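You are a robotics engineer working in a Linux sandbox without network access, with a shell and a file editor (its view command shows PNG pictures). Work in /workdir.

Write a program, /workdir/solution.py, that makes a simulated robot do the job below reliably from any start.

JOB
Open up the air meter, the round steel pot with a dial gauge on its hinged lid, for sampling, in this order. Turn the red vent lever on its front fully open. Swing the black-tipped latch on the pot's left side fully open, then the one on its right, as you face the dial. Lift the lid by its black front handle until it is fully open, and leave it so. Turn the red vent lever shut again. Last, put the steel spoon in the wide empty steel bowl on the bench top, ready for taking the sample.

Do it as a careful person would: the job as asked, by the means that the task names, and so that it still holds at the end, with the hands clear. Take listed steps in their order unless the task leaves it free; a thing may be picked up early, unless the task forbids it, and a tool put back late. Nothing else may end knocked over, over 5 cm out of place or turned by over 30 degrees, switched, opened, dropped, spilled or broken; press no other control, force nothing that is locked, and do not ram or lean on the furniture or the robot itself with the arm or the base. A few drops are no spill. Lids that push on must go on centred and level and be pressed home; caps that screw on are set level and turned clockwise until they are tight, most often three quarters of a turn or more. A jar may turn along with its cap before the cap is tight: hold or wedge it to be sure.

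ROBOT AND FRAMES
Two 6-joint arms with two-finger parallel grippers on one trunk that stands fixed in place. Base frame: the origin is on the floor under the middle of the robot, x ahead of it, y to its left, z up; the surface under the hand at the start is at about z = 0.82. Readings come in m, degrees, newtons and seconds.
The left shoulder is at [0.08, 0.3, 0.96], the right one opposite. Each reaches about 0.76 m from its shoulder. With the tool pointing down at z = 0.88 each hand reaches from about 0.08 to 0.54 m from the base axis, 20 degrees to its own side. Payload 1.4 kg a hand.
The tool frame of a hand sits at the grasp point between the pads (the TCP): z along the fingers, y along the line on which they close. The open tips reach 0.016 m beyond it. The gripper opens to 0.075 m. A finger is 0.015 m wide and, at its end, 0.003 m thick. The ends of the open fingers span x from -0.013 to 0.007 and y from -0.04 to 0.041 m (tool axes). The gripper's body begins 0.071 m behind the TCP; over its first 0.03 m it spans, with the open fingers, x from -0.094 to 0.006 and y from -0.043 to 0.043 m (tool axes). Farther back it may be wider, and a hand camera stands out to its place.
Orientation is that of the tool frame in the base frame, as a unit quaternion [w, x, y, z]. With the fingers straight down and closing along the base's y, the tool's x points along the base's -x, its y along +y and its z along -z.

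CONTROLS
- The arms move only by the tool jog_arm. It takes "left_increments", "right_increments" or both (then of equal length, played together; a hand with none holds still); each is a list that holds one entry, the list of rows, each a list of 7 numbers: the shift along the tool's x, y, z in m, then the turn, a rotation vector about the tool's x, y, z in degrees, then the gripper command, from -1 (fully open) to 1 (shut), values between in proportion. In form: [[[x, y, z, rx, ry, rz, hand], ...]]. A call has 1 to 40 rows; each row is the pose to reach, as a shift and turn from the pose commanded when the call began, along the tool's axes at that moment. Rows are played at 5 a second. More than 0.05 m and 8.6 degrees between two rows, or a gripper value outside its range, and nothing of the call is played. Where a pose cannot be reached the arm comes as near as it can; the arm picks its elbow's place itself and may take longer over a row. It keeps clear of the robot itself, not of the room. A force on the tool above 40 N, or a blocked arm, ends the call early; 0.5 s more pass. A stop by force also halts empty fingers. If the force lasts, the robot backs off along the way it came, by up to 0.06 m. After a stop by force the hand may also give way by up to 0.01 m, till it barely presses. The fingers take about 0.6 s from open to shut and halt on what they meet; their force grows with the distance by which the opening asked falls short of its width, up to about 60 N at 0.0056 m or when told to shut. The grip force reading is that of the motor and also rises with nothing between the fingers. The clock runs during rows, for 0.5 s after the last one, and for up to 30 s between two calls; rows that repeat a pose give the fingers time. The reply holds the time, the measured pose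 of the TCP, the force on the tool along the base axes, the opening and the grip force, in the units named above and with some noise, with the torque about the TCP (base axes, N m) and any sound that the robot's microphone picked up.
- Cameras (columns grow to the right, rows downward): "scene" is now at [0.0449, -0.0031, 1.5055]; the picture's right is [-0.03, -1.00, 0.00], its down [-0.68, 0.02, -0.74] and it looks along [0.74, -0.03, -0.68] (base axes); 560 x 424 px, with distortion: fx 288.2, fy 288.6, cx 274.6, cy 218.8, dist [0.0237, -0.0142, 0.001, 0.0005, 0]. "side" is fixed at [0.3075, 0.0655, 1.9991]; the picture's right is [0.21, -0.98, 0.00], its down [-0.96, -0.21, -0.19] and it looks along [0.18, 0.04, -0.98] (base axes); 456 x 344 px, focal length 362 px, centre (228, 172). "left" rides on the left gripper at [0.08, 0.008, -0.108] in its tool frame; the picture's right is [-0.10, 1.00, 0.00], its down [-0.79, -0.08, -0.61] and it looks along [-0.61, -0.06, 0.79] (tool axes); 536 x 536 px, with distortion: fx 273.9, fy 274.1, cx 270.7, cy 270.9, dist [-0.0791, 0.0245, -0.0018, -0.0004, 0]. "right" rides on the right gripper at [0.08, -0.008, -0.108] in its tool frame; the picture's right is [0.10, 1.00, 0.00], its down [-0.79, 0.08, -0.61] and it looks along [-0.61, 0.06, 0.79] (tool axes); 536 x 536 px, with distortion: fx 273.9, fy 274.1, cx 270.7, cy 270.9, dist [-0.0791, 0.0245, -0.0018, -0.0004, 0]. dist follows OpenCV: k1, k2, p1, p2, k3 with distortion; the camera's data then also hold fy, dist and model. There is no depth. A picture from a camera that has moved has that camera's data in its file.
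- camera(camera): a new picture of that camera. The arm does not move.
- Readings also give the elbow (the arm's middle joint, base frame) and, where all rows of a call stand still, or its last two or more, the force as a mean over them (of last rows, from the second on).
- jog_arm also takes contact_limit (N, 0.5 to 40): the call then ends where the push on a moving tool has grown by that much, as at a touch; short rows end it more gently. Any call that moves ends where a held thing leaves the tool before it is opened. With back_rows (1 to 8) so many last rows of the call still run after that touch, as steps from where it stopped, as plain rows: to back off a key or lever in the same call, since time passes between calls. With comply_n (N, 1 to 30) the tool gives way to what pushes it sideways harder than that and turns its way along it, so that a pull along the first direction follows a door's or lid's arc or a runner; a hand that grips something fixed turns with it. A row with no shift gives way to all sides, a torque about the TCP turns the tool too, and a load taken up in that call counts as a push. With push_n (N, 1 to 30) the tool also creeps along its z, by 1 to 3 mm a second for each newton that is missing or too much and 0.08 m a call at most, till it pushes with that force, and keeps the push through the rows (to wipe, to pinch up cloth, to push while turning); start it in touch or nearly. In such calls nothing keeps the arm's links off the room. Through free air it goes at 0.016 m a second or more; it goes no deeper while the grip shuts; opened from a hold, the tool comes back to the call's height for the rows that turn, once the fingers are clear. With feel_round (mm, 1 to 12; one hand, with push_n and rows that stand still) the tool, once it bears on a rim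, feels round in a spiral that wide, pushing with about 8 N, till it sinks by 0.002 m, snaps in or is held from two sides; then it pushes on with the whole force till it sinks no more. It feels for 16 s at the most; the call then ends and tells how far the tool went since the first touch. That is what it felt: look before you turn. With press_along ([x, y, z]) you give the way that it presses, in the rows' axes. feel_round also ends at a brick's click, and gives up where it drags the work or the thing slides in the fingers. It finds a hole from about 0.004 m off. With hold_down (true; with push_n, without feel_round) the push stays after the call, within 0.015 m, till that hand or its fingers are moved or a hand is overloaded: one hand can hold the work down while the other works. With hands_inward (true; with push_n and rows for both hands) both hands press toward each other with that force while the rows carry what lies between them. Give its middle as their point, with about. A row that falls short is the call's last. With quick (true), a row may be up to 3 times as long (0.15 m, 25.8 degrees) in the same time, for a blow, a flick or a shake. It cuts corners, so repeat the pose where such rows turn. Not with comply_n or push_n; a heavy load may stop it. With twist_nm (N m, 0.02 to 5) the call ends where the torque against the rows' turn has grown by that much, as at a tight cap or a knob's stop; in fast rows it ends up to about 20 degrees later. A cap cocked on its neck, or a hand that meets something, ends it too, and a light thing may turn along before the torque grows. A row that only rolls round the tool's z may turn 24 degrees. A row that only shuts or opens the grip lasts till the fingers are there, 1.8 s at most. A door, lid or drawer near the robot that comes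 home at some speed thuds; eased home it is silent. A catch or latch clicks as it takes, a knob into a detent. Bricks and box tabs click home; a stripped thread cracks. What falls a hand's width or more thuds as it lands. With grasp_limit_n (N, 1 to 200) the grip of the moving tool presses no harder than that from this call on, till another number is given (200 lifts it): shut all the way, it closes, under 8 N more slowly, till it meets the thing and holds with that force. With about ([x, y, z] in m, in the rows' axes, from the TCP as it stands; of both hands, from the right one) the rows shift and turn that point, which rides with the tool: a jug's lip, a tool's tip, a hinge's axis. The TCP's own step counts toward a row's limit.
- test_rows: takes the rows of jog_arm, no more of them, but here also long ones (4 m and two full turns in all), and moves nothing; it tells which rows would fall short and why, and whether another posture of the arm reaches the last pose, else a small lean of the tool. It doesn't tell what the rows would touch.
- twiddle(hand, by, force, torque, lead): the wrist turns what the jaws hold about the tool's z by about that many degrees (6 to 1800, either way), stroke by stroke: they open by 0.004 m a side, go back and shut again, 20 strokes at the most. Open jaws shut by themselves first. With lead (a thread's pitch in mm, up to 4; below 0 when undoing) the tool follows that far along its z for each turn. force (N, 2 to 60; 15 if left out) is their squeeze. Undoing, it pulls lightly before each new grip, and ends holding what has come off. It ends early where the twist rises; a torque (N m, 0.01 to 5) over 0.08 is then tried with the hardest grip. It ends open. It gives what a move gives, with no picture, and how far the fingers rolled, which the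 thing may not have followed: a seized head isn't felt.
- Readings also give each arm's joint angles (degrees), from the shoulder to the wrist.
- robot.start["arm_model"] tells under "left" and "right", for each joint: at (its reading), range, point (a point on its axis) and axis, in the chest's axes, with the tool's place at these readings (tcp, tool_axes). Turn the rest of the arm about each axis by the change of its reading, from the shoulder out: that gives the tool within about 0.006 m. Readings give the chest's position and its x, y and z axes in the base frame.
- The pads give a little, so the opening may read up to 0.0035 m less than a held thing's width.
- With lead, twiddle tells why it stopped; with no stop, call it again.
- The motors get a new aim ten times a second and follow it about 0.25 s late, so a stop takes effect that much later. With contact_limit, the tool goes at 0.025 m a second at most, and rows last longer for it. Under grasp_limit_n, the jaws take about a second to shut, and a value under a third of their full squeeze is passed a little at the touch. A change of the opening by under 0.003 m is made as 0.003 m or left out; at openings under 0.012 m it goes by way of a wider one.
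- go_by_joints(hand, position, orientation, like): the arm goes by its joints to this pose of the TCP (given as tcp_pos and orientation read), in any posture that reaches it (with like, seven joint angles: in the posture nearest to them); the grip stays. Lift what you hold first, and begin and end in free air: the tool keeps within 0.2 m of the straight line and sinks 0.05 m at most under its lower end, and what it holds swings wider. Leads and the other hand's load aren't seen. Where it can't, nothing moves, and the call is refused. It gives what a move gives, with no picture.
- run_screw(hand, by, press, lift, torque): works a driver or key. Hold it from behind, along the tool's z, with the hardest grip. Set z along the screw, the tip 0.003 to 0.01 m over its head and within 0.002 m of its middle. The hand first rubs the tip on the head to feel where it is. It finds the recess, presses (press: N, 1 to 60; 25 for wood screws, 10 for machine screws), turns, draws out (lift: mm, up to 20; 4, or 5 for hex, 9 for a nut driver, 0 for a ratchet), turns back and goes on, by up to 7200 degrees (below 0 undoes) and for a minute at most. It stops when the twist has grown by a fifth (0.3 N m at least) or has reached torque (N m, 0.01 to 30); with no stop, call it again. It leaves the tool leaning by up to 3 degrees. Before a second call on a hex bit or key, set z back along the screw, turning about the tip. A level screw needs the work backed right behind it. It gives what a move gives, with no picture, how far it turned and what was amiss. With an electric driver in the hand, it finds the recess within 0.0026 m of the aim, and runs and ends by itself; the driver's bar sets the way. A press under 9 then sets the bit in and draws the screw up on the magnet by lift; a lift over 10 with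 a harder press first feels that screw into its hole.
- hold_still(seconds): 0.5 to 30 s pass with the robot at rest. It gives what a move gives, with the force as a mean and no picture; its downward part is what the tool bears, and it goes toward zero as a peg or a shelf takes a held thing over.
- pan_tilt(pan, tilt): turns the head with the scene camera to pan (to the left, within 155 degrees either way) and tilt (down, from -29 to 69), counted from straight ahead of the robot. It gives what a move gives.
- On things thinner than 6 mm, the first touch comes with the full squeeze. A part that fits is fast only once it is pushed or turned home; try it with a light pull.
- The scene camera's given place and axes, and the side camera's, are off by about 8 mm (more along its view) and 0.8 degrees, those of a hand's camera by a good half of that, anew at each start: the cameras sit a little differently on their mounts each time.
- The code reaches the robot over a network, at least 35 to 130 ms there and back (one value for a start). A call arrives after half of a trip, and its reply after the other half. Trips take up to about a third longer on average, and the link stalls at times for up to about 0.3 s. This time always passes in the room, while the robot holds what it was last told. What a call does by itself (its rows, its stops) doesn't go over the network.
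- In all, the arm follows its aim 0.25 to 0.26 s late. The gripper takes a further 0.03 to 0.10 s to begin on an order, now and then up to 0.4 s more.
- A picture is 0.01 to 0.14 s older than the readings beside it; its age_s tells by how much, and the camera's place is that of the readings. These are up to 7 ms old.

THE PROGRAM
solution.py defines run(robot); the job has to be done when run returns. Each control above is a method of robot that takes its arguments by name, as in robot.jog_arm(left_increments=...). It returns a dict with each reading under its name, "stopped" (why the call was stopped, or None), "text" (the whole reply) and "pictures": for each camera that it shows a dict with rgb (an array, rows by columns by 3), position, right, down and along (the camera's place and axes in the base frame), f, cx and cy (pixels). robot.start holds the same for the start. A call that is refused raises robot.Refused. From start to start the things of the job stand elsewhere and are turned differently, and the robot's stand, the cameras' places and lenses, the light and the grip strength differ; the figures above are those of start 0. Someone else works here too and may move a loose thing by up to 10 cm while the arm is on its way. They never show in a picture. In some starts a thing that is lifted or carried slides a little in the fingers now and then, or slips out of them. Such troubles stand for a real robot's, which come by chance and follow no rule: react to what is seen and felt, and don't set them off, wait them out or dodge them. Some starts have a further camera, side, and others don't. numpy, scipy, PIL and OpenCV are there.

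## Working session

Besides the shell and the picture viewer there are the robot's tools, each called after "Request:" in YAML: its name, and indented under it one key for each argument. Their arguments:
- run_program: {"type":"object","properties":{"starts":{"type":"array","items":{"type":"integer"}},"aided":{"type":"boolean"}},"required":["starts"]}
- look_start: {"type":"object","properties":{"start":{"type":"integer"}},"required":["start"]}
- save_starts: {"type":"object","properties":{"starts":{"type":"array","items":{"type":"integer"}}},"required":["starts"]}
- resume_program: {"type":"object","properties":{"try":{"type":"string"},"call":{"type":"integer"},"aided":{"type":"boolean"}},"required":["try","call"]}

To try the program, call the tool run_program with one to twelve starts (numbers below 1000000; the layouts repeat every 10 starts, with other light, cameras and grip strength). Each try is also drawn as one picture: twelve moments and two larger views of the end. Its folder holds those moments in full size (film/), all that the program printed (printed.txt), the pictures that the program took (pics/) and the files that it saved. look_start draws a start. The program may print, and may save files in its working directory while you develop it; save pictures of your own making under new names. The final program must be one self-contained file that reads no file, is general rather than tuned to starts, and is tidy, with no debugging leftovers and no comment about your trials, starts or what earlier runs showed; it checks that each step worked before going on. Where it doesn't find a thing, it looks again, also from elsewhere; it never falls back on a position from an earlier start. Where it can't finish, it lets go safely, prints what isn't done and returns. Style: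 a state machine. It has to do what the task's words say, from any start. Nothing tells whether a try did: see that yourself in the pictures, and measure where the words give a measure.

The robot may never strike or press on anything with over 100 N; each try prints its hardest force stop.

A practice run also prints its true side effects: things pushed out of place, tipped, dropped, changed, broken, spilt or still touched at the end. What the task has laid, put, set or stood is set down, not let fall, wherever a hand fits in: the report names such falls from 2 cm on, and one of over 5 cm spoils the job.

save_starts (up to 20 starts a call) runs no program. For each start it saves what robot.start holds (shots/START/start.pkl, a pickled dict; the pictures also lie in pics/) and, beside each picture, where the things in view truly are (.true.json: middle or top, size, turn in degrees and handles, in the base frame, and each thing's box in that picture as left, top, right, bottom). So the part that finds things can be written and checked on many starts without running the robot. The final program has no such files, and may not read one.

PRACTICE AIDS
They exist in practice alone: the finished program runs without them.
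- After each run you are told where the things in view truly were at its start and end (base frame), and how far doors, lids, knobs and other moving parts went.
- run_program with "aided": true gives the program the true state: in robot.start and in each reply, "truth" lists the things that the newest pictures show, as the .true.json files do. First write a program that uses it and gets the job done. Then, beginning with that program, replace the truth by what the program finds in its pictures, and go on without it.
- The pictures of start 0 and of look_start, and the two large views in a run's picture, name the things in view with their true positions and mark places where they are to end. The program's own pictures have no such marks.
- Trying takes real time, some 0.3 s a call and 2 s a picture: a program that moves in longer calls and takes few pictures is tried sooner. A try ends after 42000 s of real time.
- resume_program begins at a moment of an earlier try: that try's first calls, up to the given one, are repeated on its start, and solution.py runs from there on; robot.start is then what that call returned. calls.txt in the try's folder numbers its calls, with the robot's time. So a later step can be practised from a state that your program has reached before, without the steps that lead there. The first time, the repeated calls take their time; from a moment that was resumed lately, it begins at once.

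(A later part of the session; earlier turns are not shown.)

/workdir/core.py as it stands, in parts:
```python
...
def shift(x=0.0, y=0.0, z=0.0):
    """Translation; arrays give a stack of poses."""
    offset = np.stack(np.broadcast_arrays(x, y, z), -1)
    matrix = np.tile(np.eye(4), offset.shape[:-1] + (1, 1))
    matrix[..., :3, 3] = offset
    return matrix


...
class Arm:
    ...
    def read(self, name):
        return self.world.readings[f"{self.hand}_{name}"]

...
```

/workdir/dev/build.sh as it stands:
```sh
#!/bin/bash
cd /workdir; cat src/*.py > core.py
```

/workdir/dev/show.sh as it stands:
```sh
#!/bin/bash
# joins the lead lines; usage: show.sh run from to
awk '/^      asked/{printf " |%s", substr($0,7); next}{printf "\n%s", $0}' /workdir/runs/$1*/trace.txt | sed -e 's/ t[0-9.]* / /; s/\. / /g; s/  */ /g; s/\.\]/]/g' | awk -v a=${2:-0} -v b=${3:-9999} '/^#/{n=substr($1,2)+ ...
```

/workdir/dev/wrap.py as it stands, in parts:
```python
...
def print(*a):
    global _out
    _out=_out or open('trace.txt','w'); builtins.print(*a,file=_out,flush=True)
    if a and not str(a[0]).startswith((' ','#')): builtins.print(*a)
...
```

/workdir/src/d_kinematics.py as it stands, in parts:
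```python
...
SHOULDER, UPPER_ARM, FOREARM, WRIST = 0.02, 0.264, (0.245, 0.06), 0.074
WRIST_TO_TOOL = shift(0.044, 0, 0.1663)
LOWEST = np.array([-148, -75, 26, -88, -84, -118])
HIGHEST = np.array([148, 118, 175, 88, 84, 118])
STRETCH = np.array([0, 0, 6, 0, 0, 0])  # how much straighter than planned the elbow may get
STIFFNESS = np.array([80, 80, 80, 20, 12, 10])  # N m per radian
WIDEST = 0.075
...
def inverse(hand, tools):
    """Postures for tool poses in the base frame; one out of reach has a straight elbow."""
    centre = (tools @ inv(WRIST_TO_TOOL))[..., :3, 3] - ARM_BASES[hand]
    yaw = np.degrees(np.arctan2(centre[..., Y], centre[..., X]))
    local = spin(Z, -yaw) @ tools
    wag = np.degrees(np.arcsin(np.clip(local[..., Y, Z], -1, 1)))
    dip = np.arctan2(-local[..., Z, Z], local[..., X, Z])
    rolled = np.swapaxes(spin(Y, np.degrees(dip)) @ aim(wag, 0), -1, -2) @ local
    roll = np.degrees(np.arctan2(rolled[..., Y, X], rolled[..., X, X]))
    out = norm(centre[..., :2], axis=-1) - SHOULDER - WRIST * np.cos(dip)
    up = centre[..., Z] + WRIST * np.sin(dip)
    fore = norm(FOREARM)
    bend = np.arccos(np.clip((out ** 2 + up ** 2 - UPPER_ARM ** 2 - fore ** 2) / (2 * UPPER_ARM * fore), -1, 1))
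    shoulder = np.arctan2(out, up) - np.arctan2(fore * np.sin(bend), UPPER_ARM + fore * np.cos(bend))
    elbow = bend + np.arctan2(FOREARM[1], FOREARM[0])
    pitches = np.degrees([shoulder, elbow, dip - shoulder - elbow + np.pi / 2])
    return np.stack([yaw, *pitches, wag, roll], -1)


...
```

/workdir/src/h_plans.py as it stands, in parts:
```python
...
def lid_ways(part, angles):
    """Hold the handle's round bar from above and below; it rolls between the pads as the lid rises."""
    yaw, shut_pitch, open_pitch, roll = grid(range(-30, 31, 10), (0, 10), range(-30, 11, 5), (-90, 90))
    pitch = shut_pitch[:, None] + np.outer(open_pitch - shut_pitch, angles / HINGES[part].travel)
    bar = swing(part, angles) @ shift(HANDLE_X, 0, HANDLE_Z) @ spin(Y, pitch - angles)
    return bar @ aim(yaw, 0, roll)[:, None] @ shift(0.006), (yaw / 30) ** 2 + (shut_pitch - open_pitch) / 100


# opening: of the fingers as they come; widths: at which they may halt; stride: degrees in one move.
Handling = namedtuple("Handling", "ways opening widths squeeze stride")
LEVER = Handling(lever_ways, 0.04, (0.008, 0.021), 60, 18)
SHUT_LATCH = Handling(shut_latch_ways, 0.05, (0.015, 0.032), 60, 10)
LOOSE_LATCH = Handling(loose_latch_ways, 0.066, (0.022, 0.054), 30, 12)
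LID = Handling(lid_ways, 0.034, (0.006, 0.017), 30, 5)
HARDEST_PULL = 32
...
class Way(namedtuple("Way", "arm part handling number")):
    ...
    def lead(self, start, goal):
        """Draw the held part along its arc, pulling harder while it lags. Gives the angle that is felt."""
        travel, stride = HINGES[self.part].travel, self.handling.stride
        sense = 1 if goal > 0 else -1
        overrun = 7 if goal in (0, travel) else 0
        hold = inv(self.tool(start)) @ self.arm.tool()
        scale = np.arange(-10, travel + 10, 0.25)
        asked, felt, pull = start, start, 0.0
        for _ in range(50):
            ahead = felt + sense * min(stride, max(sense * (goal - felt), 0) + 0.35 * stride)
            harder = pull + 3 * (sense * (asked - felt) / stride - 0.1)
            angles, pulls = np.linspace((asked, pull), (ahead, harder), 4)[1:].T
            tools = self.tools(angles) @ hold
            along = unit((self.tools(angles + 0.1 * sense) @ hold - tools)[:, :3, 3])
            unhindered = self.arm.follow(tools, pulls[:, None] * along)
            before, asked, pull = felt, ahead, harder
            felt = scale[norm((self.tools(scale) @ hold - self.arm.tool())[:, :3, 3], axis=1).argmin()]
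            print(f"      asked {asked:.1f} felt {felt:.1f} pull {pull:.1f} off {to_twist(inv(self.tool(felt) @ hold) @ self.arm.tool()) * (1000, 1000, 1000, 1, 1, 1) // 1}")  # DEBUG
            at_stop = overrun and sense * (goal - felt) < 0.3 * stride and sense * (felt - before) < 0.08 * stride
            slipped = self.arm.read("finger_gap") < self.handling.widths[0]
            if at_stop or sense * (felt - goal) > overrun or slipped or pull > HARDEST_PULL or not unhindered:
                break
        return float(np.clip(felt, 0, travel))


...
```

Request:
run_program:
  starts: [3,2]
  aided: true

```text
start 3: the program ran to its end; ended at 254 s after 152 calls; force stops 1, the hardest at 51 N; side effects: none; picture: runs/009_start3/film.png
truly, at the start (base frame, m): air content meter petcock middle [0.415, 0.557, 0.983], turned to 0.0 degrees (shut 0.0, open 90.0); air content meter left clamp middle [0.422, 0.752, 1.016], turned to 0.0 degrees (shut 0.0, open 60.0); air content meter right clamp middle [0.611, 0.563, 1.016], turned to 0.0 degrees (shut 0.0, open 60.0); air content meter lid middle [0.515, 0.654, 1.082], turned to -0.0 degrees (shut 0.0, open 80.0); sampling spoon middle [0.614, 0.497, 0.829], turned -139.0 degrees; weighing bowl middle [0.765, 0.277, 0.86], turned -45.0 degrees; rag middle [0.356, 0.865, 0.826], its own corners [[0.316, 0.896, 0.821], [0.304, 0.795, 0.821], [0.383, 0.785, 0.821], [0.445, 0.907, 0.821]], 68% lying open; air content meter main valve button middle [0.442, 0.675, 1.095], slid to -0.0 (shut 0.0, open 0.004); island south first drawer middle [0.486, 0.627, 0.673], slid to 0.0 (shut 0.0, open 0.26)
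truly, at the end (base frame, m): air content meter petcock middle [0.415, 0.557, 0.983], turned to -0.0 degrees (shut 0.0, open 90.0); air content meter left clamp middle [0.387, 0.787, 0.969], turned to 60.0 degrees (shut 0.0, open 60.0); air content meter right clamp middle [0.646, 0.528, 0.969], turned to 60.0 degrees (shut 0.0, open 60.0); air content meter lid middle [0.613, 0.752, 1.194], turned to 80.0 degrees (shut 0.0, open 80.0); sampling spoon middle [0.614, 0.497, 0.829], turned -139.0 degrees; weighing bowl middle [0.765, 0.277, 0.86], turned -45.0 degrees
truly, parts that move: air content meter petcock turns from 0 (shut) to 90 (open) degrees: 0 at the start, 0 to 90 on the way, -0 at the end; air content meter left clamp turns from 0 (shut) to 60 (open) degrees: 0 at the start, 0 to 60 on the way, 60 at the end; air content meter right clamp turns from 0 (shut) to 60 (open) degrees: 0 at the start, 0 to 60 on the way, 60 at the end; air content meter lid turns from 0 (shut) to 80 (open) degrees: -0 at the start, -0 to 80 on the way, 80 at the end; air content meter main valve button slides from 0 (shut) to 4 (open) mm: -0 at the start, -0 to -0 on the way, -0 at the end; island south first drawer slides from 0 (shut) to 260 (open) mm: 0 at the start, 0 to 0 on the way, 0 at the end; air content meter pump lever turns from -28 (shut) to 0 (open) degrees: -28 at the start, -28 to -28 on the way, -28 at the end; air content meter gauge needle turns from 0 (shut) to 270 (open) degrees: -0 at the start, -0 to -0 on the way, 0 at the end

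start 2: the program ran to its end; ended at 264 s after 166 calls; force stops 0; side effects: none; picture: runs/009_start2/film.png
truly, at the start (base frame, m): air content meter petcock middle [0.437, 0.05, 0.983], turned to 0.0 degrees (shut 0.0, open 90.0); air content meter left clamp middle [0.58, 0.184, 1.016], turned to 0.0 degrees (shut 0.0, open 60.0); air content meter right clamp middle [0.58, -0.084, 1.016], turned to 0.0 degrees (shut 0.0, open 60.0); air content meter lid middle [0.577, 0.048, 1.082], turned to -0.0 degrees (shut 0.0, open 80.0); sampling spoon middle [0.522, -0.15, 0.829], turned 10.0 degrees; weighing bowl middle [0.578, -0.337, 0.86], turned 61.0 degrees; rag middle [0.614, 0.31, 0.826], its own corners [[0.607, 0.36, 0.821], [0.527, 0.297, 0.821], [0.576, 0.235, 0.821], [0.706, 0.276, 0.821]], 68% lying open; air content meter main valve button middle [0.54, 0.115, 1.095], slid to -0.0 (shut 0.0, open 0.004); island south second drawer middle [0.537, -0.5, 0.673], slid to 0.0 (shut 0.0, open 0.26); island south first drawer middle [0.537, 0.05, 0.673], slid to 0.0 (shut 0.0, open 0.26); air content meter gauge needle middle [0.522, 0.055, 1.16], turned to -0.0 degrees (shut 0.0, open 270.0)
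truly, at the end (base frame, m): air content meter petcock middle [0.437, 0.05, 0.983], turned to -0.0 degrees (shut 0.0, open 90.0); air content meter left clamp middle [0.58, 0.233, 0.969], turned to 60.0 degrees (shut 0.0, open 60.0); air content meter right clamp middle [0.58, -0.133, 0.969], turned to 60.0 degrees (shut 0.0, open 60.0); air content meter lid middle [0.716, 0.048, 1.194], turned to 80.0 degrees (shut 0.0, open 80.0); sampling spoon middle [0.522, -0.15, 0.829], turned 10.0 degrees; weighing bowl middle [0.578, -0.337, 0.86], turned 61.0 degrees; rag middle [0.614, 0.31, 0.826], its own corners [[0.607, 0.36, 0.821], [0.527, 0.297, 0.821], [0.576, 0.235, 0.821], [0.706, 0.276, 0.821]], 68% lying open; island south second drawer middle [0.537, -0.5, 0.673], slid to 0.0 (shut 0.0, open 0.26)
truly, parts that move: air content meter petcock turns from 0 (shut) to 90 (open) degrees: 0 at the start, 0 to 90 on the way, -0 at the end; air content meter left clamp turns from 0 (shut) to 60 (open) degrees: 0 at the start, 0 to 60 on the way, 60 at the end; air content meter right clamp turns from 0 (shut) to 60 (open) degrees: 0 at the start, 0 to 60 on the way, 60 at the end; air content meter lid turns from 0 (shut) to 80 (open) degrees: -0 at the start, -0 to 80 on the way, 80 at the end; air content meter main valve button slides from 0 (shut) to 4 (open) mm: -0 at the start, -0 to -0 on the way, -0 at the end; island south second drawer slides from 0 (shut) to 260 (open) mm: 0 at the start, 0 to 0 on the way, 0 at the end; island south first drawer slides from 0 (shut) to 260 (open) mm: 0 at the start, 0 to 0 on the way, 0 at the end; air content meter gauge needle turns from 0 (shut) to 270 (open) degrees: -0 at the start, -0 to -0 on the way, 0 at the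 end
```

```bash
cd /workdir && grep -n "STOP\|==\|choose_way" runs/009_start3/trace.txt | cut -c1-220; grep -n "==\|choose_way" runs/009_start2/trace.txt | cut -c1-200
```

```text
1: == find_meter after 0
9: == open_vent after 6
15:   choose_way vent lever left 20 [ 37.   5. 152. -72.  -0.  -0.] [ 17.  17. 145. -61.  24.  85.] (0.0s)
47: == open_left_latch after 27
48:   choose_way left latch left 178 [ 61.  30.  69.  32. -11. -80.] [ 71.  39.  67.  29. -37. -94.] (0.1s)
77:   choose_way left latch left 53 [ 67.  39.  60.  29. -31. -14.] [ 74.  48.  63.  15. -52. -34.] (0.1s)
102: == open_right_latch after 61
103:   choose_way right latch left 135 [15. 39. 62. 23. 27. 73.] [ 8. 55. 46. 29. 46. 91.] (0.1s)
130:   choose_way right latch left 31 [12. 43. 61. 10. 40. 11.] [ 5. 60. 52. -4. 57. 46.] (0.0s)
155: == open_lid after 94
156:   choose_way lid left 108 [ 38.  -6. 152. -55.   7. -90.] [ 42.  46.  39. -25.   3. -88.] (0.0s)
207:#123 lead l t208.1 p[89 -10 529] e[-22 -11 34] r[0 -4 -0] F[-3 0 -1] gap10.1/28 T 90.0 60.0 60.0 80.0 STOP stopped in row 3 (left hand): the force on the tool passed its limit at 51 N (the readings are from after the
216: == shut_vent after 128
217:   choose_way vent lever left 21 [ 15.  17. 144. -59.  30.  84.] [ 37.  -0. 150. -59.  -2.  -0.] (0.0s)
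251: == find_spoon after 149
1: == find_meter after 0
9: == open_vent after 6
15:   choose_way vent lever left 27 [-49.   7. 142. -59.  44.   0.] [-59.  32. 124. -57.  58.  82.] (0.0s)
48: == open_left_latch after 28
49:   choose_way left latch left 193 [ -5.  13.  94.  21. -32.  87.] [  7.  16. 111. -16. -57.  61.] (0.2s)
80:   choose_way left latch left 46 [ -1.  10. 104.   5. -11. -29.] [ 10.  17. 116. -20. -32. -50.] (0.1s)
105: == open_right_latch after 64
112:   choose_way right latch right 192 [ 20.  16.  90.  17.  19. -77.] [  9.  15. 114. -24.  41. -54.] (0.1s)
144:   choose_way right latch right 51 [17. 16. 91. 16. -3. 33.] [  5.  17. 114. -18.  22.  55.] (0.1s)
171: == open_lid after 105
173:   choose_way lid left 112 [-49.  -2. 147. -54.  49. -90.] [-26.  35.  49. -16.  24. -81.] (0.1s)
240: == shut_vent after 143
241:   choose_way vent lever left 21 [-60.  27. 123. -40.  58.  74.] [-48.   3. 144. -58.  38.   0.] (0.0s)
274: == find_spoon after 163
```

View /workdir/runs/009_start3/film.png

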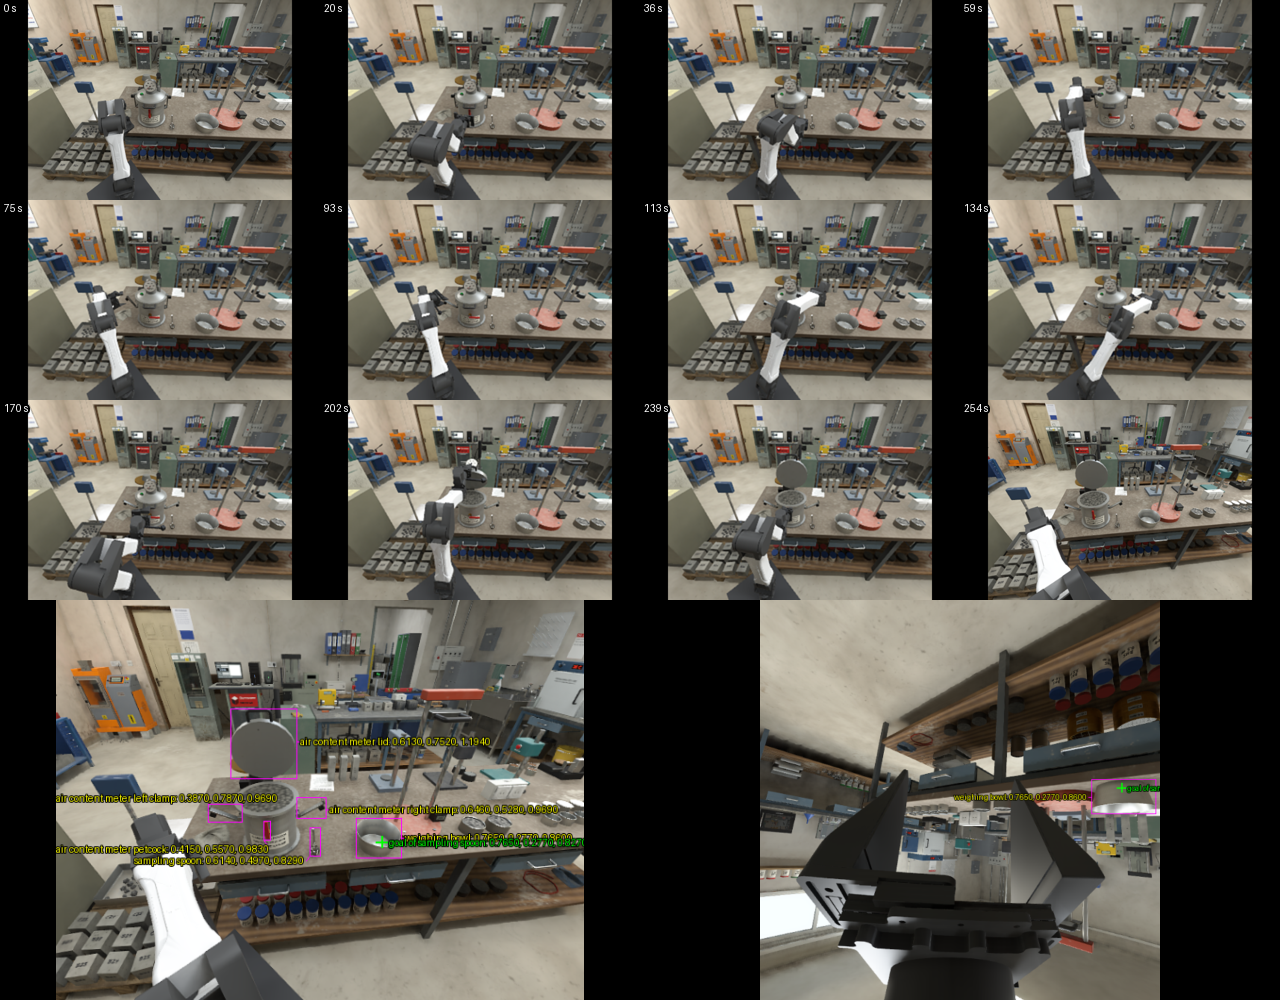

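```bash
cd /workdir && dev/show.sh 009_start3 100 128 | cut -c1-330; echo; dev/show.sh 009_start2 112 143 | cut -c1-250
```

```text
#100 settle l p[-158 -6 237] e[-3 -1 0] r[-0 -0 0] F[-3 -1 -1] gap33.9/0 T 90.0 60.0 60.0 -0.0 
#101 settle l p[-157 -6 233] e[-2 -1 -0] r[-0 0 0] F[-2 0 2] gap33.9/0 T 90.0 60.0 60.0 -0.0 
#102 grasp l p[-156 -6 232] e[-2 -1 -0] r[0 0 0] F[-2 -0 1] gap11.5/31 T 90.0 60.0 60.0 -0.0 
#103 lead l p[-156 -7 233] e[-4 -1 -23] r[-0 4 0] F[-3 -1 -6] gap11.5/31 T 90.0 60.0 60.0 -0.0 |asked 5.0 felt 0.0 pull -0.3 off [ 0 -1 0 -3 0 0]
#104 lead l p[-156 -7 234] e[-3 -1 -43] r[1 7 -0] F[-1 -1 -8] gap11.5/31 T 90.0 60.0 60.0 -0.0 |asked 5.0 felt 0.2 pull 2.4 off [ 0 -1 0 -3 0 0]
#105 lead l p[-156 -7 235] e[-2 -2 -63] r[2 11 -0] F[-5 2 -10] gap11.5/31 T 90.0 60.0 60.0 -0.0 |asked 5.2 felt 0.5 pull 5.0 off [ 0 0 0 -3 0 0]
#106 lead l p[-156 -7 235] e[0 -2 -83] r[3 15 -0] F[-4 1 -7] gap11.5/30 T 90.0 60.0 60.0 0.0 |asked 5.5 felt 0.5 pull 7.5 off [ 0 -1 0 -4 0 -1]
#107 lead l p[-155 -7 236] e[4 -3 -103] r[4 18 -0] F[-8 0 -13] gap11.5/30 T 90.0 60.0 60.0 0.0 |asked 5.5 felt 0.8 pull 10.2 off [ 0 0 1 -4 0 -1]
#108 lead l p[-155 -8 249] e[9 -5 -111] r[5 20 -0] F[-6 1 -14] gap11.5/30 T 90.0 60.0 60.0 2.5 |asked 5.8 felt 3.2 pull 12.8 off [ 1 -1 0 -3 0 -1]
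#109 lead l p[-151 -7 284] e[16 -6 -97] r[6 18 -0] F[-2 0 -7] gap11.2/29 T 90.0 60.0 60.0 9.5 |asked 8.2 felt 10.2 pull 13.9 off [ 1 0 0 -1 0 -1]
#110 lead l p[-144 -7 314] e[17 -7 -89] r[5 16 -0] F[-1 0 -10] gap11.2/29 T 90.0 60.0 60.0 15.6 |asked 15.2 felt 16.2 pull 12.4 off [ 1 0 1 -1 0 0]
#111 lead l p[-136 -7 338] e[16 -8 -84] r[5 15 -1] F[-6 1 -9] gap11.2/29 T 90.0 60.0 60.0 20.4 |asked 21.2 felt 21.2 pull 11.5 off [ 0 0 1 -2 0 0]
#112 lead l p[-126 -7 361] e[16 -9 -77] r[4 14 -1] F[-7 -1 -9] gap10.9/29 T 90.0 60.0 60.0 25.4 |asked 26.2 felt 26.2 pull 11.2 off [ 1 1 1 -2 0 0]
#113 lead l p[-114 -8 383] e[16 -10 -69] r[4 12 -1] F[-8 -1 -10] gap10.9/28 T 90.0 60.0 60.0 30.2 |asked 31.2 felt 31.2 pull 10.9 off [ 1 1 1 -2 0 0]
#114 lead l p[-100 -8 404] e[14 -11 -60] r[4 11 -1] F[-8 -1 -8] gap10.9/28 T 90.0 60.0 60.0 35.3 |asked 36.2 felt 36.2 pull 10.6 off [ 1 1 1 -2 0 0]
#115 lead l p[-84 -8 424] e[12 -11 -51] r[4 9 -2] F[-9 -1 -8] gap10.9/27 T 90.0 60.0 60.0 40.2 |asked 41.2 felt 41.2 pull 10.3 off [ 1 1 1 -2 0 0]
#116 lead l p[-67 -8 443] e[9 -12 -41] r[3 7 -2] F[-7 -1 -9] gap10.6/26 T 90.0 60.0 60.0 45.1 |asked 46.2 felt 46.2 pull 10.0 off [ 1 1 0 -1 0 0]
#117 lead l p[-47 -8 461] e[6 -12 -30] r[3 5 -2] F[-7 -2 -5] gap10.6/26 T 90.0 60.0 60.0 50.2 |asked 51.2 felt 51.5 pull 9.7 off [ 1 0 0 -1 0 1]
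#118 lead l p[-26 -8 477] e[2 -12 -18] r[3 3 -2] F[-7 -1 -4] gap10.4/30 T 90.0 60.0 60.0 55.4 |asked 56.5 felt 56.8 pull 9.3 off [ 1 0 0 -1 0 1]
#119 lead l p[-3 -8 492] e[-2 -12 -7] r[2 1 -2] F[-9 -0 -4] gap10.4/30 T 90.0 60.0 60.0 60.6 |asked 61.8 felt 62.2 pull 8.8 off [ 1 -1 -1 -1 0 1]
#120 lead l p[22 -8 505] e[-7 -11 6] r[2 -1 -1] F[-11 -1 -4] gap10.4/29 T 90.0 60.0 60.0 66.1 |asked 67.2 felt 67.8 pull 8.2 off [ 1 -2 0 0 -1 1]
#121 lead l p[46 -8 516] e[-13 -11 16] r[1 -2 -1] F[-8 -0 -3] gap10.1/29 T 90.0 60.0 60.0 71.1 |asked 72.8 felt 73.0 pull 7.6 off [ 1 -4 0 0 0 1]
#122 lead l p[72 -8 524] e[-17 -10 26] r[1 -3 -1] F[-13 -1 -2] gap10.1/29 T 90.0 60.0 60.0 76.4 |asked 78.0 felt 78.2 pull 7.2 off [ 1 -4 0 0 -1 1]
#123 lead l p[89 -10 529] e[-22 -11 34] r[0 -4 -0] F[-3 0 -1] gap10.1/28 T 90.0 60.0 60.0 80.0 STOP stopped in row 3 (left hand): the force on the tool passed its limit at 51 N (the readings are from after the stop); the commanded pose is now the measured one |asked 81.8 felt 81.8 pull 6.7 off [ 3 -7 1 -1 -2 1]
#124 relax l p[89 -10 529] e[-0 -0 0] r[-0 -0 -0] F[-6 -0 -2] gap10.1/29 T 90.0 60.0 60.0 80.0 
#125 open_to l p[84 -12 537] e[-5 -2 8] r[-0 -2 -1] F[1 -0 -0] gap34.2/0 T 90.0 60.0 60.0 80.0 
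#126 glide l p[49 -11 500] e[3 0 -4] r[-0 -0 -1] F[10 -0 4] gap34.2/0 T 90.0 60.0 60.0 80.0 
#127 open_to l p[39 -10 516] e[-7 1 12] r[-1 -3 -1] F[-4 -0 -1] gap74.5/0 T 90.0 60.0 60.0 80.0 
#128 view T 90.0 60.0 60.0 80.0 
 refind_meter 0.94 lid 80.0->80.0 [-1.6 -1 -3.7] [ 0.6 -0.8 -0.5] (1.4s)
 update [ 0.512 0.662 0.822 45.392] [ 0.4 -0.2 0.8 0.3 0.7 0.3] left [ 0.4 0.1 -0.7] [0.2 0 0.2] (0.0s)
 == shut_vent after 128
 choose_way vent lever left 21 [ 15 17 144 -59 30 84] [ 37 -0 150 -59 -2 -0] (0.0s)

#112 settle l p[-158 -6 232] e[-1 2 0] r[-0 0 -0] F[-3 0 1] gap35.7/0 T 90.0 60.0 60.0 -0.0 
#113 grasp l p[-158 -7 233] e[-1 1 1] r[-0 -0 0] F[-4 2 0] gap11.9/31 T 90.0 60.0 60.0 -0.0 
#114 lead l p[-157 -7 234] e[-1 1 -21] r[0 2 -0] F[-4 1 -6] gap11.9/33 T 90.0 60.0 60.0 -0.0 |asked 5.0 felt 0.2 pull -0.3 off [ 0 -1 0 -2 0 0]
#115 lead l p[-157 -7 235] e[-1 -0 -38] r[3 5 -0] F[-2 2 -9] gap11.9/32 T 90.0 60.0 60.0 -0.0 |asked 5.2 felt 0.5 pull 2.2 off [ 0 0 0 -2 0 0]
#116 lead l p[-156 -6 236] e[1 -2 -56] r[6 7 -0] F[-2 0 -12] gap12.1/32 T 90.0 60.0 60.0 0.0 |asked 5.5 felt 0.8 pull 4.8 off [-1 0 1 -2 -1 0]
#117 lead l p[-156 -7 239] e[3 -5 -72] r[9 9 -0] F[-4 1 -12] gap11.9/32 T 90.0 60.0 60.0 0.4 |asked 5.8 felt 1.2 pull 7.3 off [-1 0 1 -3 -1 0]
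#118 lead l p[-156 -6 246] e[6 -7 -83] r[11 11 -0] F[-4 2 -13] gap11.9/32 T 90.0 60.0 60.0 1.8 |asked 6.2 felt 2.8 pull 9.8 off [-1 0 1 -2 -1 0]
#119 lead l p[-155 -6 263] e[8 -10 -85] r[13 11 0] F[-2 2 -15] gap11.7/31 T 90.0 60.0 60.0 5.1 |asked 7.8 felt 6.0 pull 11.6 off [-1 -1 1 -2 -1 -1]
#120 lead l p[-151 -6 285] e[11 -14 -85] r[13 11 1] F[-3 -0 -12] gap11.7/31 T 90.0 60.0 60.0 9.4 |asked 11.0 felt 10.5 pull 12.3 off [-1 0 1 -1 -1 -1]
#121 lead l p[-145 -5 311] e[13 -16 -80] r[13 11 0] F[-4 1 -10] gap11.6/30 T 90.0 60.0 60.0 14.7 |asked 15.5 felt 15.8 pull 12.3 off [-2 0 2 -1 -1 -1]
#122 lead l p[-136 -5 337] e[15 -18 -75] r[12 10 0] F[-4 -1 -10] gap11.6/30 T 90.0 60.0 60.0 20.1 |asked 20.8 felt 21.2 pull 11.9 off [-2 1 2 -1 -1 -1]
#123 lead l p[-126 -5 360] e[13 -18 -71] r[11 10 -0] F[-5 2 -9] gap11.4/30 T 90.0 60.0 60.0 25.0 |asked 26.2 felt 26.0 pull 11.3 off [-3 1 2 -1 -1 0]
#124 lead l p[-115 -4 380] e[13 -19 -67] r[10 9 -1] F[-5 3 -8] gap11.4/29 T 90.0 60.0 60.0 29.7 |asked 31.0 felt 30.8 pull 11.1 off [-3 2 2 -2 -1 0]
#125 lead l p[-102 -3 400] e[12 -19 -61] r[9 9 -1] F[-6 2 -8] gap11.2/29 T 90.0 60.0 60.0 34.4 |asked 35.8 felt 35.5 pull 11.0 off [-4 2 2 -1 -1 0]
#126 lead l p[-85 -3 420] e[12 -19 -54] r[8 8 -1] F[-8 4 -9] gap11.2/28 T 90.0 60.0 60.0 39.5 |asked 40.5 felt 40.8 pull 10.8 off [-4 3 2 -1 -1 0]
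#127 lead l p[-68 -3 439] e[9 -18 -45] r[6 7 -1] F[-5 1 -7] gap11.2/28 T 90.0 60.0 60.0 44.6 |asked 45.8 felt 46.0 pull 10.4 off [-4 3 1 -1 -1 0]
#128 lead l p[-48 -3 458] e[6 -16 -35] r[5 5 -1] F[-8 2 -9] gap11.1/28 T 90.0 60.0 60.0 49.9 |asked 51.0 felt 51.2 pull 9.9 off [-5 3 1 -1 -1 0]
#129 lead l p[-26 -3 474] e[3 -15 -25] r[4 3 -2] F[-3 -2 -3] gap11.1/27 T 90.0 60.0 60.0 55.2 |asked 56.2 felt 56.8 pull 9.5 off [-5 3 1 -1 -1 0]
#130 lead l p[-3 -2 487] e[-2 -13 -15] r[3 2 -2] F[-7 0 -4] gap10.9/27 T 90.0 60.0 60.0 60.3 |asked 61.8 felt 62.0 pull 8.9 off [-5 3 0 -1 -1 0]
#131 lead l p[22 -2 500] e[-5 -11 -4] r[2 0 -2] F[-8 2 -6] gap10.9/26 T 90.0 60.0 60.0 65.9 |asked 67.0 felt 67.5 pull 8.4 off [-5 3 0 0 -1 1]
#132 lead l p[48 -3 510] e[-9 -10 6] r[1 -1 -2] F[-7 1 -5] gap10.9/26 T 90.0 60.0 60.0 71.2 |asked 72.5 felt 73.0 pull 7.8 off [-4 3 0 0 -1 1]
#133 lead l p[74 -3 518] e[-13 -8 16] r[0 -2 -2] F[-4 -0 -1] gap10.7/32 T 90.0 60.0 60.0 76.5 |asked 78.0 felt 78.5 pull 7.2 off [-4 1 0 0 -1 0]
#134 lead l p[93 -3 522] e[-15 -6 21] r[0 -3 -1] F[-12 5 -6] gap10.5/31 T 90.0 60.0 60.0 79.9 |asked 81.8 felt 82.5 pull 6.6 off [-4 0 -1 0 -1 1]
#135 lead l p[102 -3 524] e[-19 -5 23] r[-0 -2 -1] F[-13 2 -4] gap10.2/28 T 90.0 60.0 60.0 80.0 |asked 84.2 felt 84.2 pull 5.9 off [-4 -1 -1 -1 -2 1]
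#136 lead l p[109 -3 526] e[-21 -4 26] r[-0 -2 -0] F[-14 2 -3] gap9.9/27 T 90.0 60.0 60.0 80.0 |asked 86.0 felt 85.5 pull 5.6 off [-4 -2 0 -1 -2 1]
#137 lead l p[112 -5 527] e[-42 0 71] r[-2 -8 -1] F[-10 -1 4] gap9.9/26 T 90.0 60.0 60.0 80.0 |asked 87.2 felt 86.0 pull 5.6 off [-2 -2 1 0 -2 1]
#138 lead l p[112 -5 527] e[-44 -1 74] r[-2 -9 -1] F[-11 -1 4] gap9.7/26 T 90.0 60.0 60.0 80.0 |asked 87.8 felt 86.2 pull 6.0 off [-2 -2 0 1 -2 1]
#139 relax l p[110 -4 530] e[-3 1 3] r[-0 0 1] F[0 -1 3] gap9.5/26 T 90.0 60.0 60.0 80.0 
#140 open_to l p[106 -5 537] e[-7 0 10] r[-1 -1 0] F[-3 1 0] gap33.7/0 T 90.0 60.0 60.0 80.0 
#141 glide l p[69 -5 510] e[2 2 2] r[-0 -1 -0] F[8 -2 4] gap33.5/0 T 90.0 60.0 60.0 80.0 
#142 open_to l p[59 -2 527] e[-8 4 18] r[-2 -4 -0] F[1 -1 1] gap74.8/0 T 90.0 60.0 60.0 80.0 
#143 view T 90.0 60.0 60.0 80.0 
 refind_meter 0.87 lid 80.0->80.0 [1.9 0.6 2 ] [-0.3 -0.2 0 ] (1.4s)
 update [ 0.564 0.054 0.827 -0.164] [-1.3 0.1 -0.3 4.3 2.4 4.4] left [-0.1 0.1 -0.1] [0.1 0 0 ] (0.0s)
 == shut_vent after 143
 choose_way vent lever left 21 [-60 27 123 -40 58 74] [-48 3 144 -58 38 0] (0.0s)
```

```bash
cd /workdir && python - <<'E'
import pickle
s,l=pickle.load(open('runs/009_start3/log.pkl','rb'))
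for n in range(119,128):
    name,kw,d=l[n-1]; print(n,d.get('left_joint angles'),d.get('left_wrist_force'))
print(l[122][2]['text'][:900])
import numpy as np
for r in('009_start3','009_start2','006_start0'):
  s,l=pickle.load(open(f'runs/{r}/log.pkl','rb'))
  o=[]
  for n,(name,kw,d) in enumerate(l,1):
    if isinstance(d,dict) and 'left_wrist_force' in d:
        for h in('left','right'):
            F=np.linalg.norm(d[h+'_wrist_force'])
            if F>16: o.append((n,h[0],round(F),d[h+'_joint angles'][3]))
  print(r,o)
E
dev/show.sh 009_start3 61 94 | cut -c1-200
```

```text
119 [-41.0, 17.7, 0.0, 83.4, -34.3, 93.5, 87.6] [-5.9, -6.4, -4.5]
120 [-41.2, 24.8, 0.0, 72.9, -33.6, 93.6, 87.4] [-7.0, -8.3, -3.9]
121 [-41.4, 32.4, 0.0, 60.9, -31.2, 93.3, 87.4] [-5.8, -6.0, -3.4]
122 [-41.5, 42.2, 0.0, 44.4, -26.2, 93.3, 87.4] [-8.4, -10.2, -1.7]
123 [-41.2, 53.1, 0.0, 24.0, -17.8, 94.4, 87.1] [-2.4, -2.2, -0.9]
124 [-41.2, 53.2, 0.0, 24.0, -17.8, 94.4, 87.1] [-3.9, -4.0, -2.0]
125 [-41.1, 52.9, 0.0, 24.0, -19.0, 94.0, 87.4] [0.8, 0.1, -0.4]
126 [-40.9, 33.8, 0.0, 64.7, -39.3, 94.2, 87.4] [7.0, 6.5, 4.3]
127 [-41.0, 33.3, 0.0, 64.6, -41.8, 94.0, 87.9] [-2.5, -3.1, -1.1]
time: 208.1
left_tcp_pos: [0.5824, 0.716, 1.3535]
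left_orientation: [0.807, -0.46, 0.185, -0.321]
left_wrist_force: [-2.4, -2.2, -0.9]
left_moment: [-0.66, 0.35, 0.56]
left_finger_gap: 0.0101
left_grip_force: 28.5
left_joint angles: [-41.2, 53.1, 0.0, 24.0, -17.8, 94.4, 87.1]
left_elbow: [0.234, 0.4518, 1.1179]
right_tcp_pos: [0.2956, -0.2995, 1.0243]
right_orientation: [0.34, -0.004, 0.94, 0.001]
right_wrist_force: [0.8, -0.1, 0.0]
right_moment: [0.0, 0.01, 0.01]
right_finger_gap: 0.075
right_grip_force: 0.1
right_joint angles: [0.1, -34.5, 0.0, 124.6, 50.1, 89.9, -0.3]
right_elbow: [-0.07, -0.3001, 1.177]
left joints allow a turn about the tool's z of: [40.0, -30.0]
chest position: [-0.0003, -0.0003, 0.96]
chest axes: [[1.0, 0.0, 0.0004], [0.0, 1.0, 0.0003], [-0.0004, -0.0003, 1.0]]
head pan, tilt: [47.7, 35.4]
stops so far: 1, the hardest at 51 N
stopped in row 3 (left hand): the forc
009_start3 [(70, 'l', 16, 50.4), (71, 'l', 17, 48.6), (87, 'l', 17, 51.2)]
009_start2 []
006_start0 [(112, 'l', 21, 28.6), (113, 'l', 18, 25.0)]
#61 view T 90.0 60.0 0.0 -0.0 
 refind_meter 0.77 left latch 59.75->59.5 [-2.3 1.8 -0.3] [-0.1 0.6 0.4] (1.6s)
 update [ 0.512 0.663 0.822 45.745] [ 0.8 0.2 0.3 0.8 -0.2 0.4] left [ 0.1 -0.3 -0.7] [-0.3 0.1 -0.1] (0.0s)
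 == open_right_latch after 61
 choose_way right latch left 135 [15 39 62 23 27 73] [ 8 55 46 29 46 91] (0.1s)
#62 travel l p[-50 -147 256] e[-3 -2 1] r[-1 -0 -1] F[-4 4 -3] gap74.5/0 T 90.0 60.0 0.0 -0.0 
#63 view T 90.0 60.0 0.0 -0.0 
 refind_meter 0.88 right latch 0.0->0.0 [-3.4 -1.9 -1.2] [ 0.4 -0.8 -0.4] (1.3s)
 update [ 0.512 0.663 0.822 45.724] [ 0.6 0.2 -0.1 0.1 -0.3 0.7] left [ 0.3 -0.1 -0.4] [-0.1 -0.1 -0.1] (0.0s)
#64 open_to l p[-48 -150 263] e[-3 -3 3] r[-1 -0 -0] F[-4 2 -0] gap50.7/0 T 90.0 60.0 0.0 -0.0 
#65 glide l p[-37 -144 249] e[-3 0 2] r[-0 0 -0] F[-5 3 -2] gap50.7/0 T 90.0 60.0 0.0 -0.0 
#66 glide l p[-7 -144 231] e[-4 1 1] r[0 0 0] F[-7 4 -2] gap50.7/0 T 90.0 60.0 0.0 -0.0 
#67 settle l p[-3 -145 232] e[-4 1 3] r[-0 -0 0] F[-6 2 -2] gap50.7/0 T 90.0 60.0 0.0 -0.0 
#68 grasp l p[-4 -145 230] e[-4 -0 1] r[0 0 0] F[-5 2 -1] gap29.4/51 T 90.0 60.0 0.1 -0.0 
#69 lead l p[-5 -151 228] e[-6 10 5] r[-5 -1 4] F[-10 8 1] gap29.4/51 T 90.0 60.0 1.2 -0.0 |asked 10.0 felt 3.2 pull -0.3 off [-1 -1 -2 -1 4 -1]
#70 lead l p[-5 -155 227] e[-4 21 13] r[-5 -2 7] F[-14 9 -0] gap29.4/51 T 90.0 60.0 2.5 -0.0 |asked 13.2 felt 5.8 pull 1.4 off [-1 -1 -2 -1 5 -2]
#71 lead l p[-5 -158 225] e[-1 33 23] r[-6 -4 9] F[-13 11 0] gap29.4/51 T 90.0 60.0 3.5 -0.0 |asked 15.8 felt 7.5 pull 3.4 off [-1 -1 -2 -2 6 -2]
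#72 lead l p[-5 -167 221] e[2 38 32] r[-3 -5 10] F[-2 4 5] gap29.4/51 T 90.0 60.0 8.6 -0.0 |asked 17.5 felt 12.8 pull 5.5 off [-1 -1 -2 -1 4 -2]
#73 lead l p[-5 -190 205] e[3 27 31] r[2 -4 5] F[-8 11 0] gap29.4/51 T 90.0 60.0 24.7 -0.0 |asked 22.8 felt 28.2 pull 6.7 off [-1 -1 -2 0 -4 -4]
#74 relax l p[-5 -187 208] e[1 3 2] r[0 -0 1] F[-0 1 0] gap29.4/50 T 90.0 60.0 24.9 -0.0 
#75 open_to l p[-4 -188 208] e[1 2 3] r[0 -0 1] F[1 -1 1] gap50.4/0 T 90.0 60.0 24.9 -0.0 
#76 glide l p[-44 -201 223] e[4 -1 -6] r[0 0 -0] F[6 -6 2] gap50.4/0 T 90.0 60.0 24.9 -0.0 
#77 open_to l p[-44 -200 223] e[4 -0 -7] r[0 0 -0] F[1 -1 1] gap75.0/0 T 90.0 60.0 24.9 -0.0 
#78 view T 90.0 60.0 24.9 -0.0 
 refind_meter 0.79 right latch 28.25->25.25 [-2.2 0.6 1.8] [-0.2 0.4 0 ] (2.2s)
 update [ 0.512 0.663 0.822 45.71 ] [ 0.7 0.1 -0.1 0.3 -0 0.8] left [ 0 -0.4 -0.1] [-0.3 0 -0.1] (0.0s)
 choose_way right latch left 31 [12 43 61 10 40 11] [ 5 60 52 -4 57 46] (0.0s)
#79 travel l p[-49 -187 221] e[1 -1 -6] r[1 1 0] F[4 -4 1] gap75.0/0 T 90.0 60.0 24.9 -0.0 
#80 view T 90.0 60.0 24.9 -0.0 
 refind_meter 0.85 right latch 25.25->25.25 [ 0.8 -0.6 1 ] [-0.2 0.5 -0.1] (2.2s)
 update [ 0.512 0.663 0.822 45.703] [ 0.5 0.1 -0.1 0.5 -0.2 0.9] left [0 0 0.2] [ 0 -0.1 -0 ] (0.0s)
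#81 open_to l p[-50 -189 220] e[1 -1 -7] r[1 1 0] F[2 -1 -1] gap66.1/0 T 90.0 60.0 24.9 -0.0 
#82 glide l p[-39 -182 227] e[-3 2 4] r[-0 -0 0] F[-10 6 -4] gap66.1/0 T 90.0 60.0 24.9 -0.0 
#83 settle l p[-36 -184 221] e[-2 1 2] r[0 0 0] F[-8 6 -2] gap66.1/0 T 90.0 60.0 24.9 -0.0 
#84 glide l p[-3 -181 213] e[-2 -0 5] r[-0 -0 0] F[-7 4 -1] gap66.1/0 T 90.0 60.0 24.9 -0.0 
#85 grasp l p[-2 -180 214] e[-1 0 6] r[-0 -1 0] F[2 -1 1] gap47.3/30 T 90.0 60.0 26.7 -0.0 
#86 lead l p[-2 -196 200] e[-4 1 3] r[-1 0 0] F[-2 3 0] gap47.3/30 T 90.0 60.0 38.2 -0.0 |asked 37.2 felt 37.0 pull -0.3 off [-1 0 -1 -1 0 -1]
#87 lead l p[-2 -208 182] e[-3 0 0] r[-0 1 0] F[-14 10 1] gap47.3/30 T 90.0 60.0 50.1 -0.0 |asked 49.0 felt 49.0 pull -0.5 off [ 0 0 -1 -1 0 -1]
#88 lead l p[-2 -217 165] e[-4 1 1] r[-2 0 1] F[-10 9 2] gap47.6/31 T 90.0 60.0 60.0 -0.0 |asked 61.0 felt 59.2 pull -0.8 off [-1 0 -1 -1 0 -1]
#89 lead l p[-2 -217 165] e[-3 3 8] r[-3 -1 2] F[-2 -0 2] gap47.9/33 T 90.0 60.0 60.0 -0.0 |asked 64.2 felt 59.2 pull -0.7 off [-1 -1 -1 -3 0 0]
#90 relax l p[-2 -216 166] e[-0 1 1] r[-0 -0 0] F[4 -4 2] gap47.9/32 T 90.0 60.0 60.0 -0.0 
#91 open_to l p[-2 -216 165] e[-0 1 0] r[-0 -0 0] F[0 0 -0] gap65.8/0 T 90.0 60.0 60.0 -0.0 
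#92 glide l p[-46 -232 164] e[2 1 -7] r[1 1 0] F[7 -7 -0] gap65.8/0 T 90.0 60.0 60.0 -0.0 
#93 open_to l p[-47 -232 164] e[2 1 -8] r[1 1 0] F[6 -5 -0] gap74.8/0 T 90.0 60.0 60.0 -0.0 
#94 view T 90.0 60.0 60.0 -0.0 
 refind_meter 0.83 right latch 59.25->60.0 [ 0.2 0.8 -1.4] [-0.5 -0.2 -0.2] (1.6s)
 update [ 0.512 0.663 0.822 45.684] [ 0.7 0.2 -0.1 0.5 -0.1 1 ] left [ 0.6 0.2 -0.9] [ 0.2 -0.2 0 ] (0.0s)
 == open_lid after 94
 choose_way lid left 108 [ 38 -6 152 -55 7 -90] [ 42 46 39 -25 3 -88] (0.0s)
```

```bash
cd /workdir && python - <<'E'
import re
p='src/d_kinematics.py'; s=open(p).read()
s=s.replace('''LOWEST = np.array([-148, -75, 26, -88, -84, -118])''','''LOWEST = np.array([-148, -75, 32, -88, -84, -118])''')
s=s.replace('''STRETCH = np.array([0, 0, 6, 0, 0, 0])  # how much straighter than planned the elbow may get
''','''STRETCH = np.array([0, 0, 6, 0, 0, 0])  # how much straighter than planned the elbow may be sent
LEAST_BEND = np.radians(17)  # the force readings of a straighter arm mean nothing
''')
s=s.replace('''one out of reach has a straight elbow."""''','''for one out of reach the elbow passes its end."""''')
s=s.replace('''    bend = np.arccos(np.clip((out ** 2 + up ** 2 - UPPER_ARM ** 2 - fore ** 2) / (2 * UPPER_ARM * fore), -1, 1))
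''','''    cosine = (out ** 2 + up ** 2 - UPPER_ARM ** 2 - fore ** 2) / (2 * UPPER_ARM * fore)
    bend = np.arccos(np.clip(cosine, -1, np.cos(LEAST_BEND)))
''')
open(p,'w').write(s)
p='src/h_plans.py'; s=open(p).read()
s=s.replace("@ shift(0.006), (yaw / 30)","@ shift(0.005, 0, -0.004), (yaw / 30)")
s=s.replace('''# opening: of the fingers as they come; widths: at which they may halt; stride: degrees in one move.
Handling = namedtuple("Handling", "ways opening widths squeeze stride")
LEVER = Handling(lever_ways, 0.04, (0.008, 0.021), 60, 18)
SHUT_LATCH = Handling(shut_latch_ways, 0.05, (0.015, 0.032), 60, 10)
LOOSE_LATCH = Handling(loose_latch_ways, 0.066, (0.022, 0.054), 30, 12)
LID = Handling(lid_ways, 0.034, (0.006, 0.017), 30, 5)''','''# opening: of the fingers as they come; widths: at which they may halt; stride: degrees in one move;
# give: how many degrees the hand may seem to go on after the part has come to its stop.
Handling = namedtuple("Handling", "ways opening widths squeeze stride give")
LEVER = Handling(lever_ways, 0.04, (0.008, 0.021), 60, 18, 7)
SHUT_LATCH = Handling(shut_latch_ways, 0.05, (0.015, 0.032), 60, 10, 7)
LOOSE_LATCH = Handling(loose_latch_ways, 0.066, (0.022, 0.054), 30, 12, 7)
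LID = Handling(lid_ways, 0.034, (0.006, 0.017), 30, 5, 3.5)''')
s=s.replace("overrun = 7 if goal","overrun = self.handling.give if goal")
open(p,'w').write(s)
E
dev/build.sh; cat dev/fake.py dev/mont.py; ls runs/009_start2/pics | tail -3; ls runs/009_start3/pics | tail -3
```

```text
"""kinematic stand-in robot for checking plans offline (no pictures)"""
from util import *
import core
class Fake:
    class Refused(Exception): pass
    def __init__(s,n):
        s.start=pickle.load(open(f'/workdir/shots/{n}/start.pkl','rb')); s.d={k:v for k,v in s.start.items() if k not in('pictures','arm_model')}; s.T={h:read_pose(s.d,h) for h in ARM_BASES}; s.width=0.016; s.rows=0
    def put(s,h,T):
        s.T[h]=T; s.d=dict(s.d); s.d[h+'_tcp_pos']=T[:3,3].tolist(); s.d[h+'_orientation']=np.roll(Rotation.from_matrix(T[:3,:3]).as_quat(),1).tolist(); return s.d
    def jog_arm(s,**kw):
        h=next(k[:-11] for k in kw if k.endswith('_increments')); rows=kw[h+'_increments'][0]; s.rows+=len(rows)
        d=s.put(h,s.T[h]@from_twist(np.array(rows[-1][:6]))); d[h+'_finger_gap']=max((1-rows[-1][6])*.0375,s.width); return d
    def go_by_joints(s,**kw): return s.d
    def pan_tilt(s,**kw): return s.d
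if __name__=='__main__':
  from explore import STANDS
  STANDS.update({'-45':shift(.516,-.657,.82)@spin(Z,-45),'-.1':shift(.58,-.1,.82),'.3':shift(.6,.3,.82),'0':shift(.55,0,.82)})
  for name,B in STANDS.items():
    r=Fake(3 if name=='45' else 0); job=Job(r); job.world.calibration.state[:4]=(*B[:3,3],to_twist(B)[5])
    for a in job.arms: a.fold_up(); a.mount=a.mount._replace(score=1)
    Arm.look_at=lambda s,p:setattr(s,'calibrated',True) or True; core.print=lambda *a:None
    for part,hd,goal in [('vent lever',LEVER,90),('left latch',SHUT_LATCH,28),('left latch',LOOSE_LATCH,60),('right latch',SHUT_LATCH,28),('right latch',LOOSE_LATCH,60),('lid',LID,80),('vent lever',LEVER,0)]:
        t=time.time(); n=r.rows
        try:
            r.width=np.mean(hd.widths); w=choose_way(job.world,part,hd,goal,job.arms); a0=job.world.angles[part]; job.work(part,hd,goal,(-9,99)); job.world.angles[part]=22 if goal==28 else goal
            q=w.arm.postures(w.tools([a0,goal]))
            print(name,part[:3],w.arm.hand[0],w.number,r.rows-n,'%.1fs'%(time.time()-t),end=' | ' if goal else '\n')
        except Setback as e: print(name,part,'FAIL',e); job.world.angles[part]=goal
import sys, cv2, numpy as np
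def mont(imgs, cols, out, scale=1.0, labels=None):
    ims=[]
    for i,im in enumerate(imgs):
        if isinstance(im,str): im=cv2.imread(im)
        im=cv2.resize(im,None,fx=scale,fy=scale,interpolation=cv2.INTER_CUBIC if scale>1 else cv2.INTER_AREA)
        if labels is not None: cv2.putText(im,str(labels[i]),(4,16),0,0.55,(0,255,255),2)
        ims.append(im)
    h=max(i.shape[0] for i in ims); w=max(i.shape[1] for i in ims)
    rows=(len(ims)+cols-1)//cols
    M=np.zeros((rows*h,cols*w,3),np.uint8)
    for k,im in enumerate(ims):
        M[k//cols*h:k//cols*h+im.shape[0],k%cols*w:k%cols*w+im.shape[1]]=im
    cv2.imwrite(out,M)
if __name__=='__main__':
    out=sys.argv[1]; cols=int(sys.argv[2]); sc=float(sys.argv[3])
    mont(sys.argv[4:],cols,out,sc,['/'.join(a.split('/')[-3:]).replace('/pics','').replace('.png','') for a in sys.argv[4:]])
194_left.png
198_scene.json
198_scene.png
177_left.png
181_scene.json
181_scene.png
```

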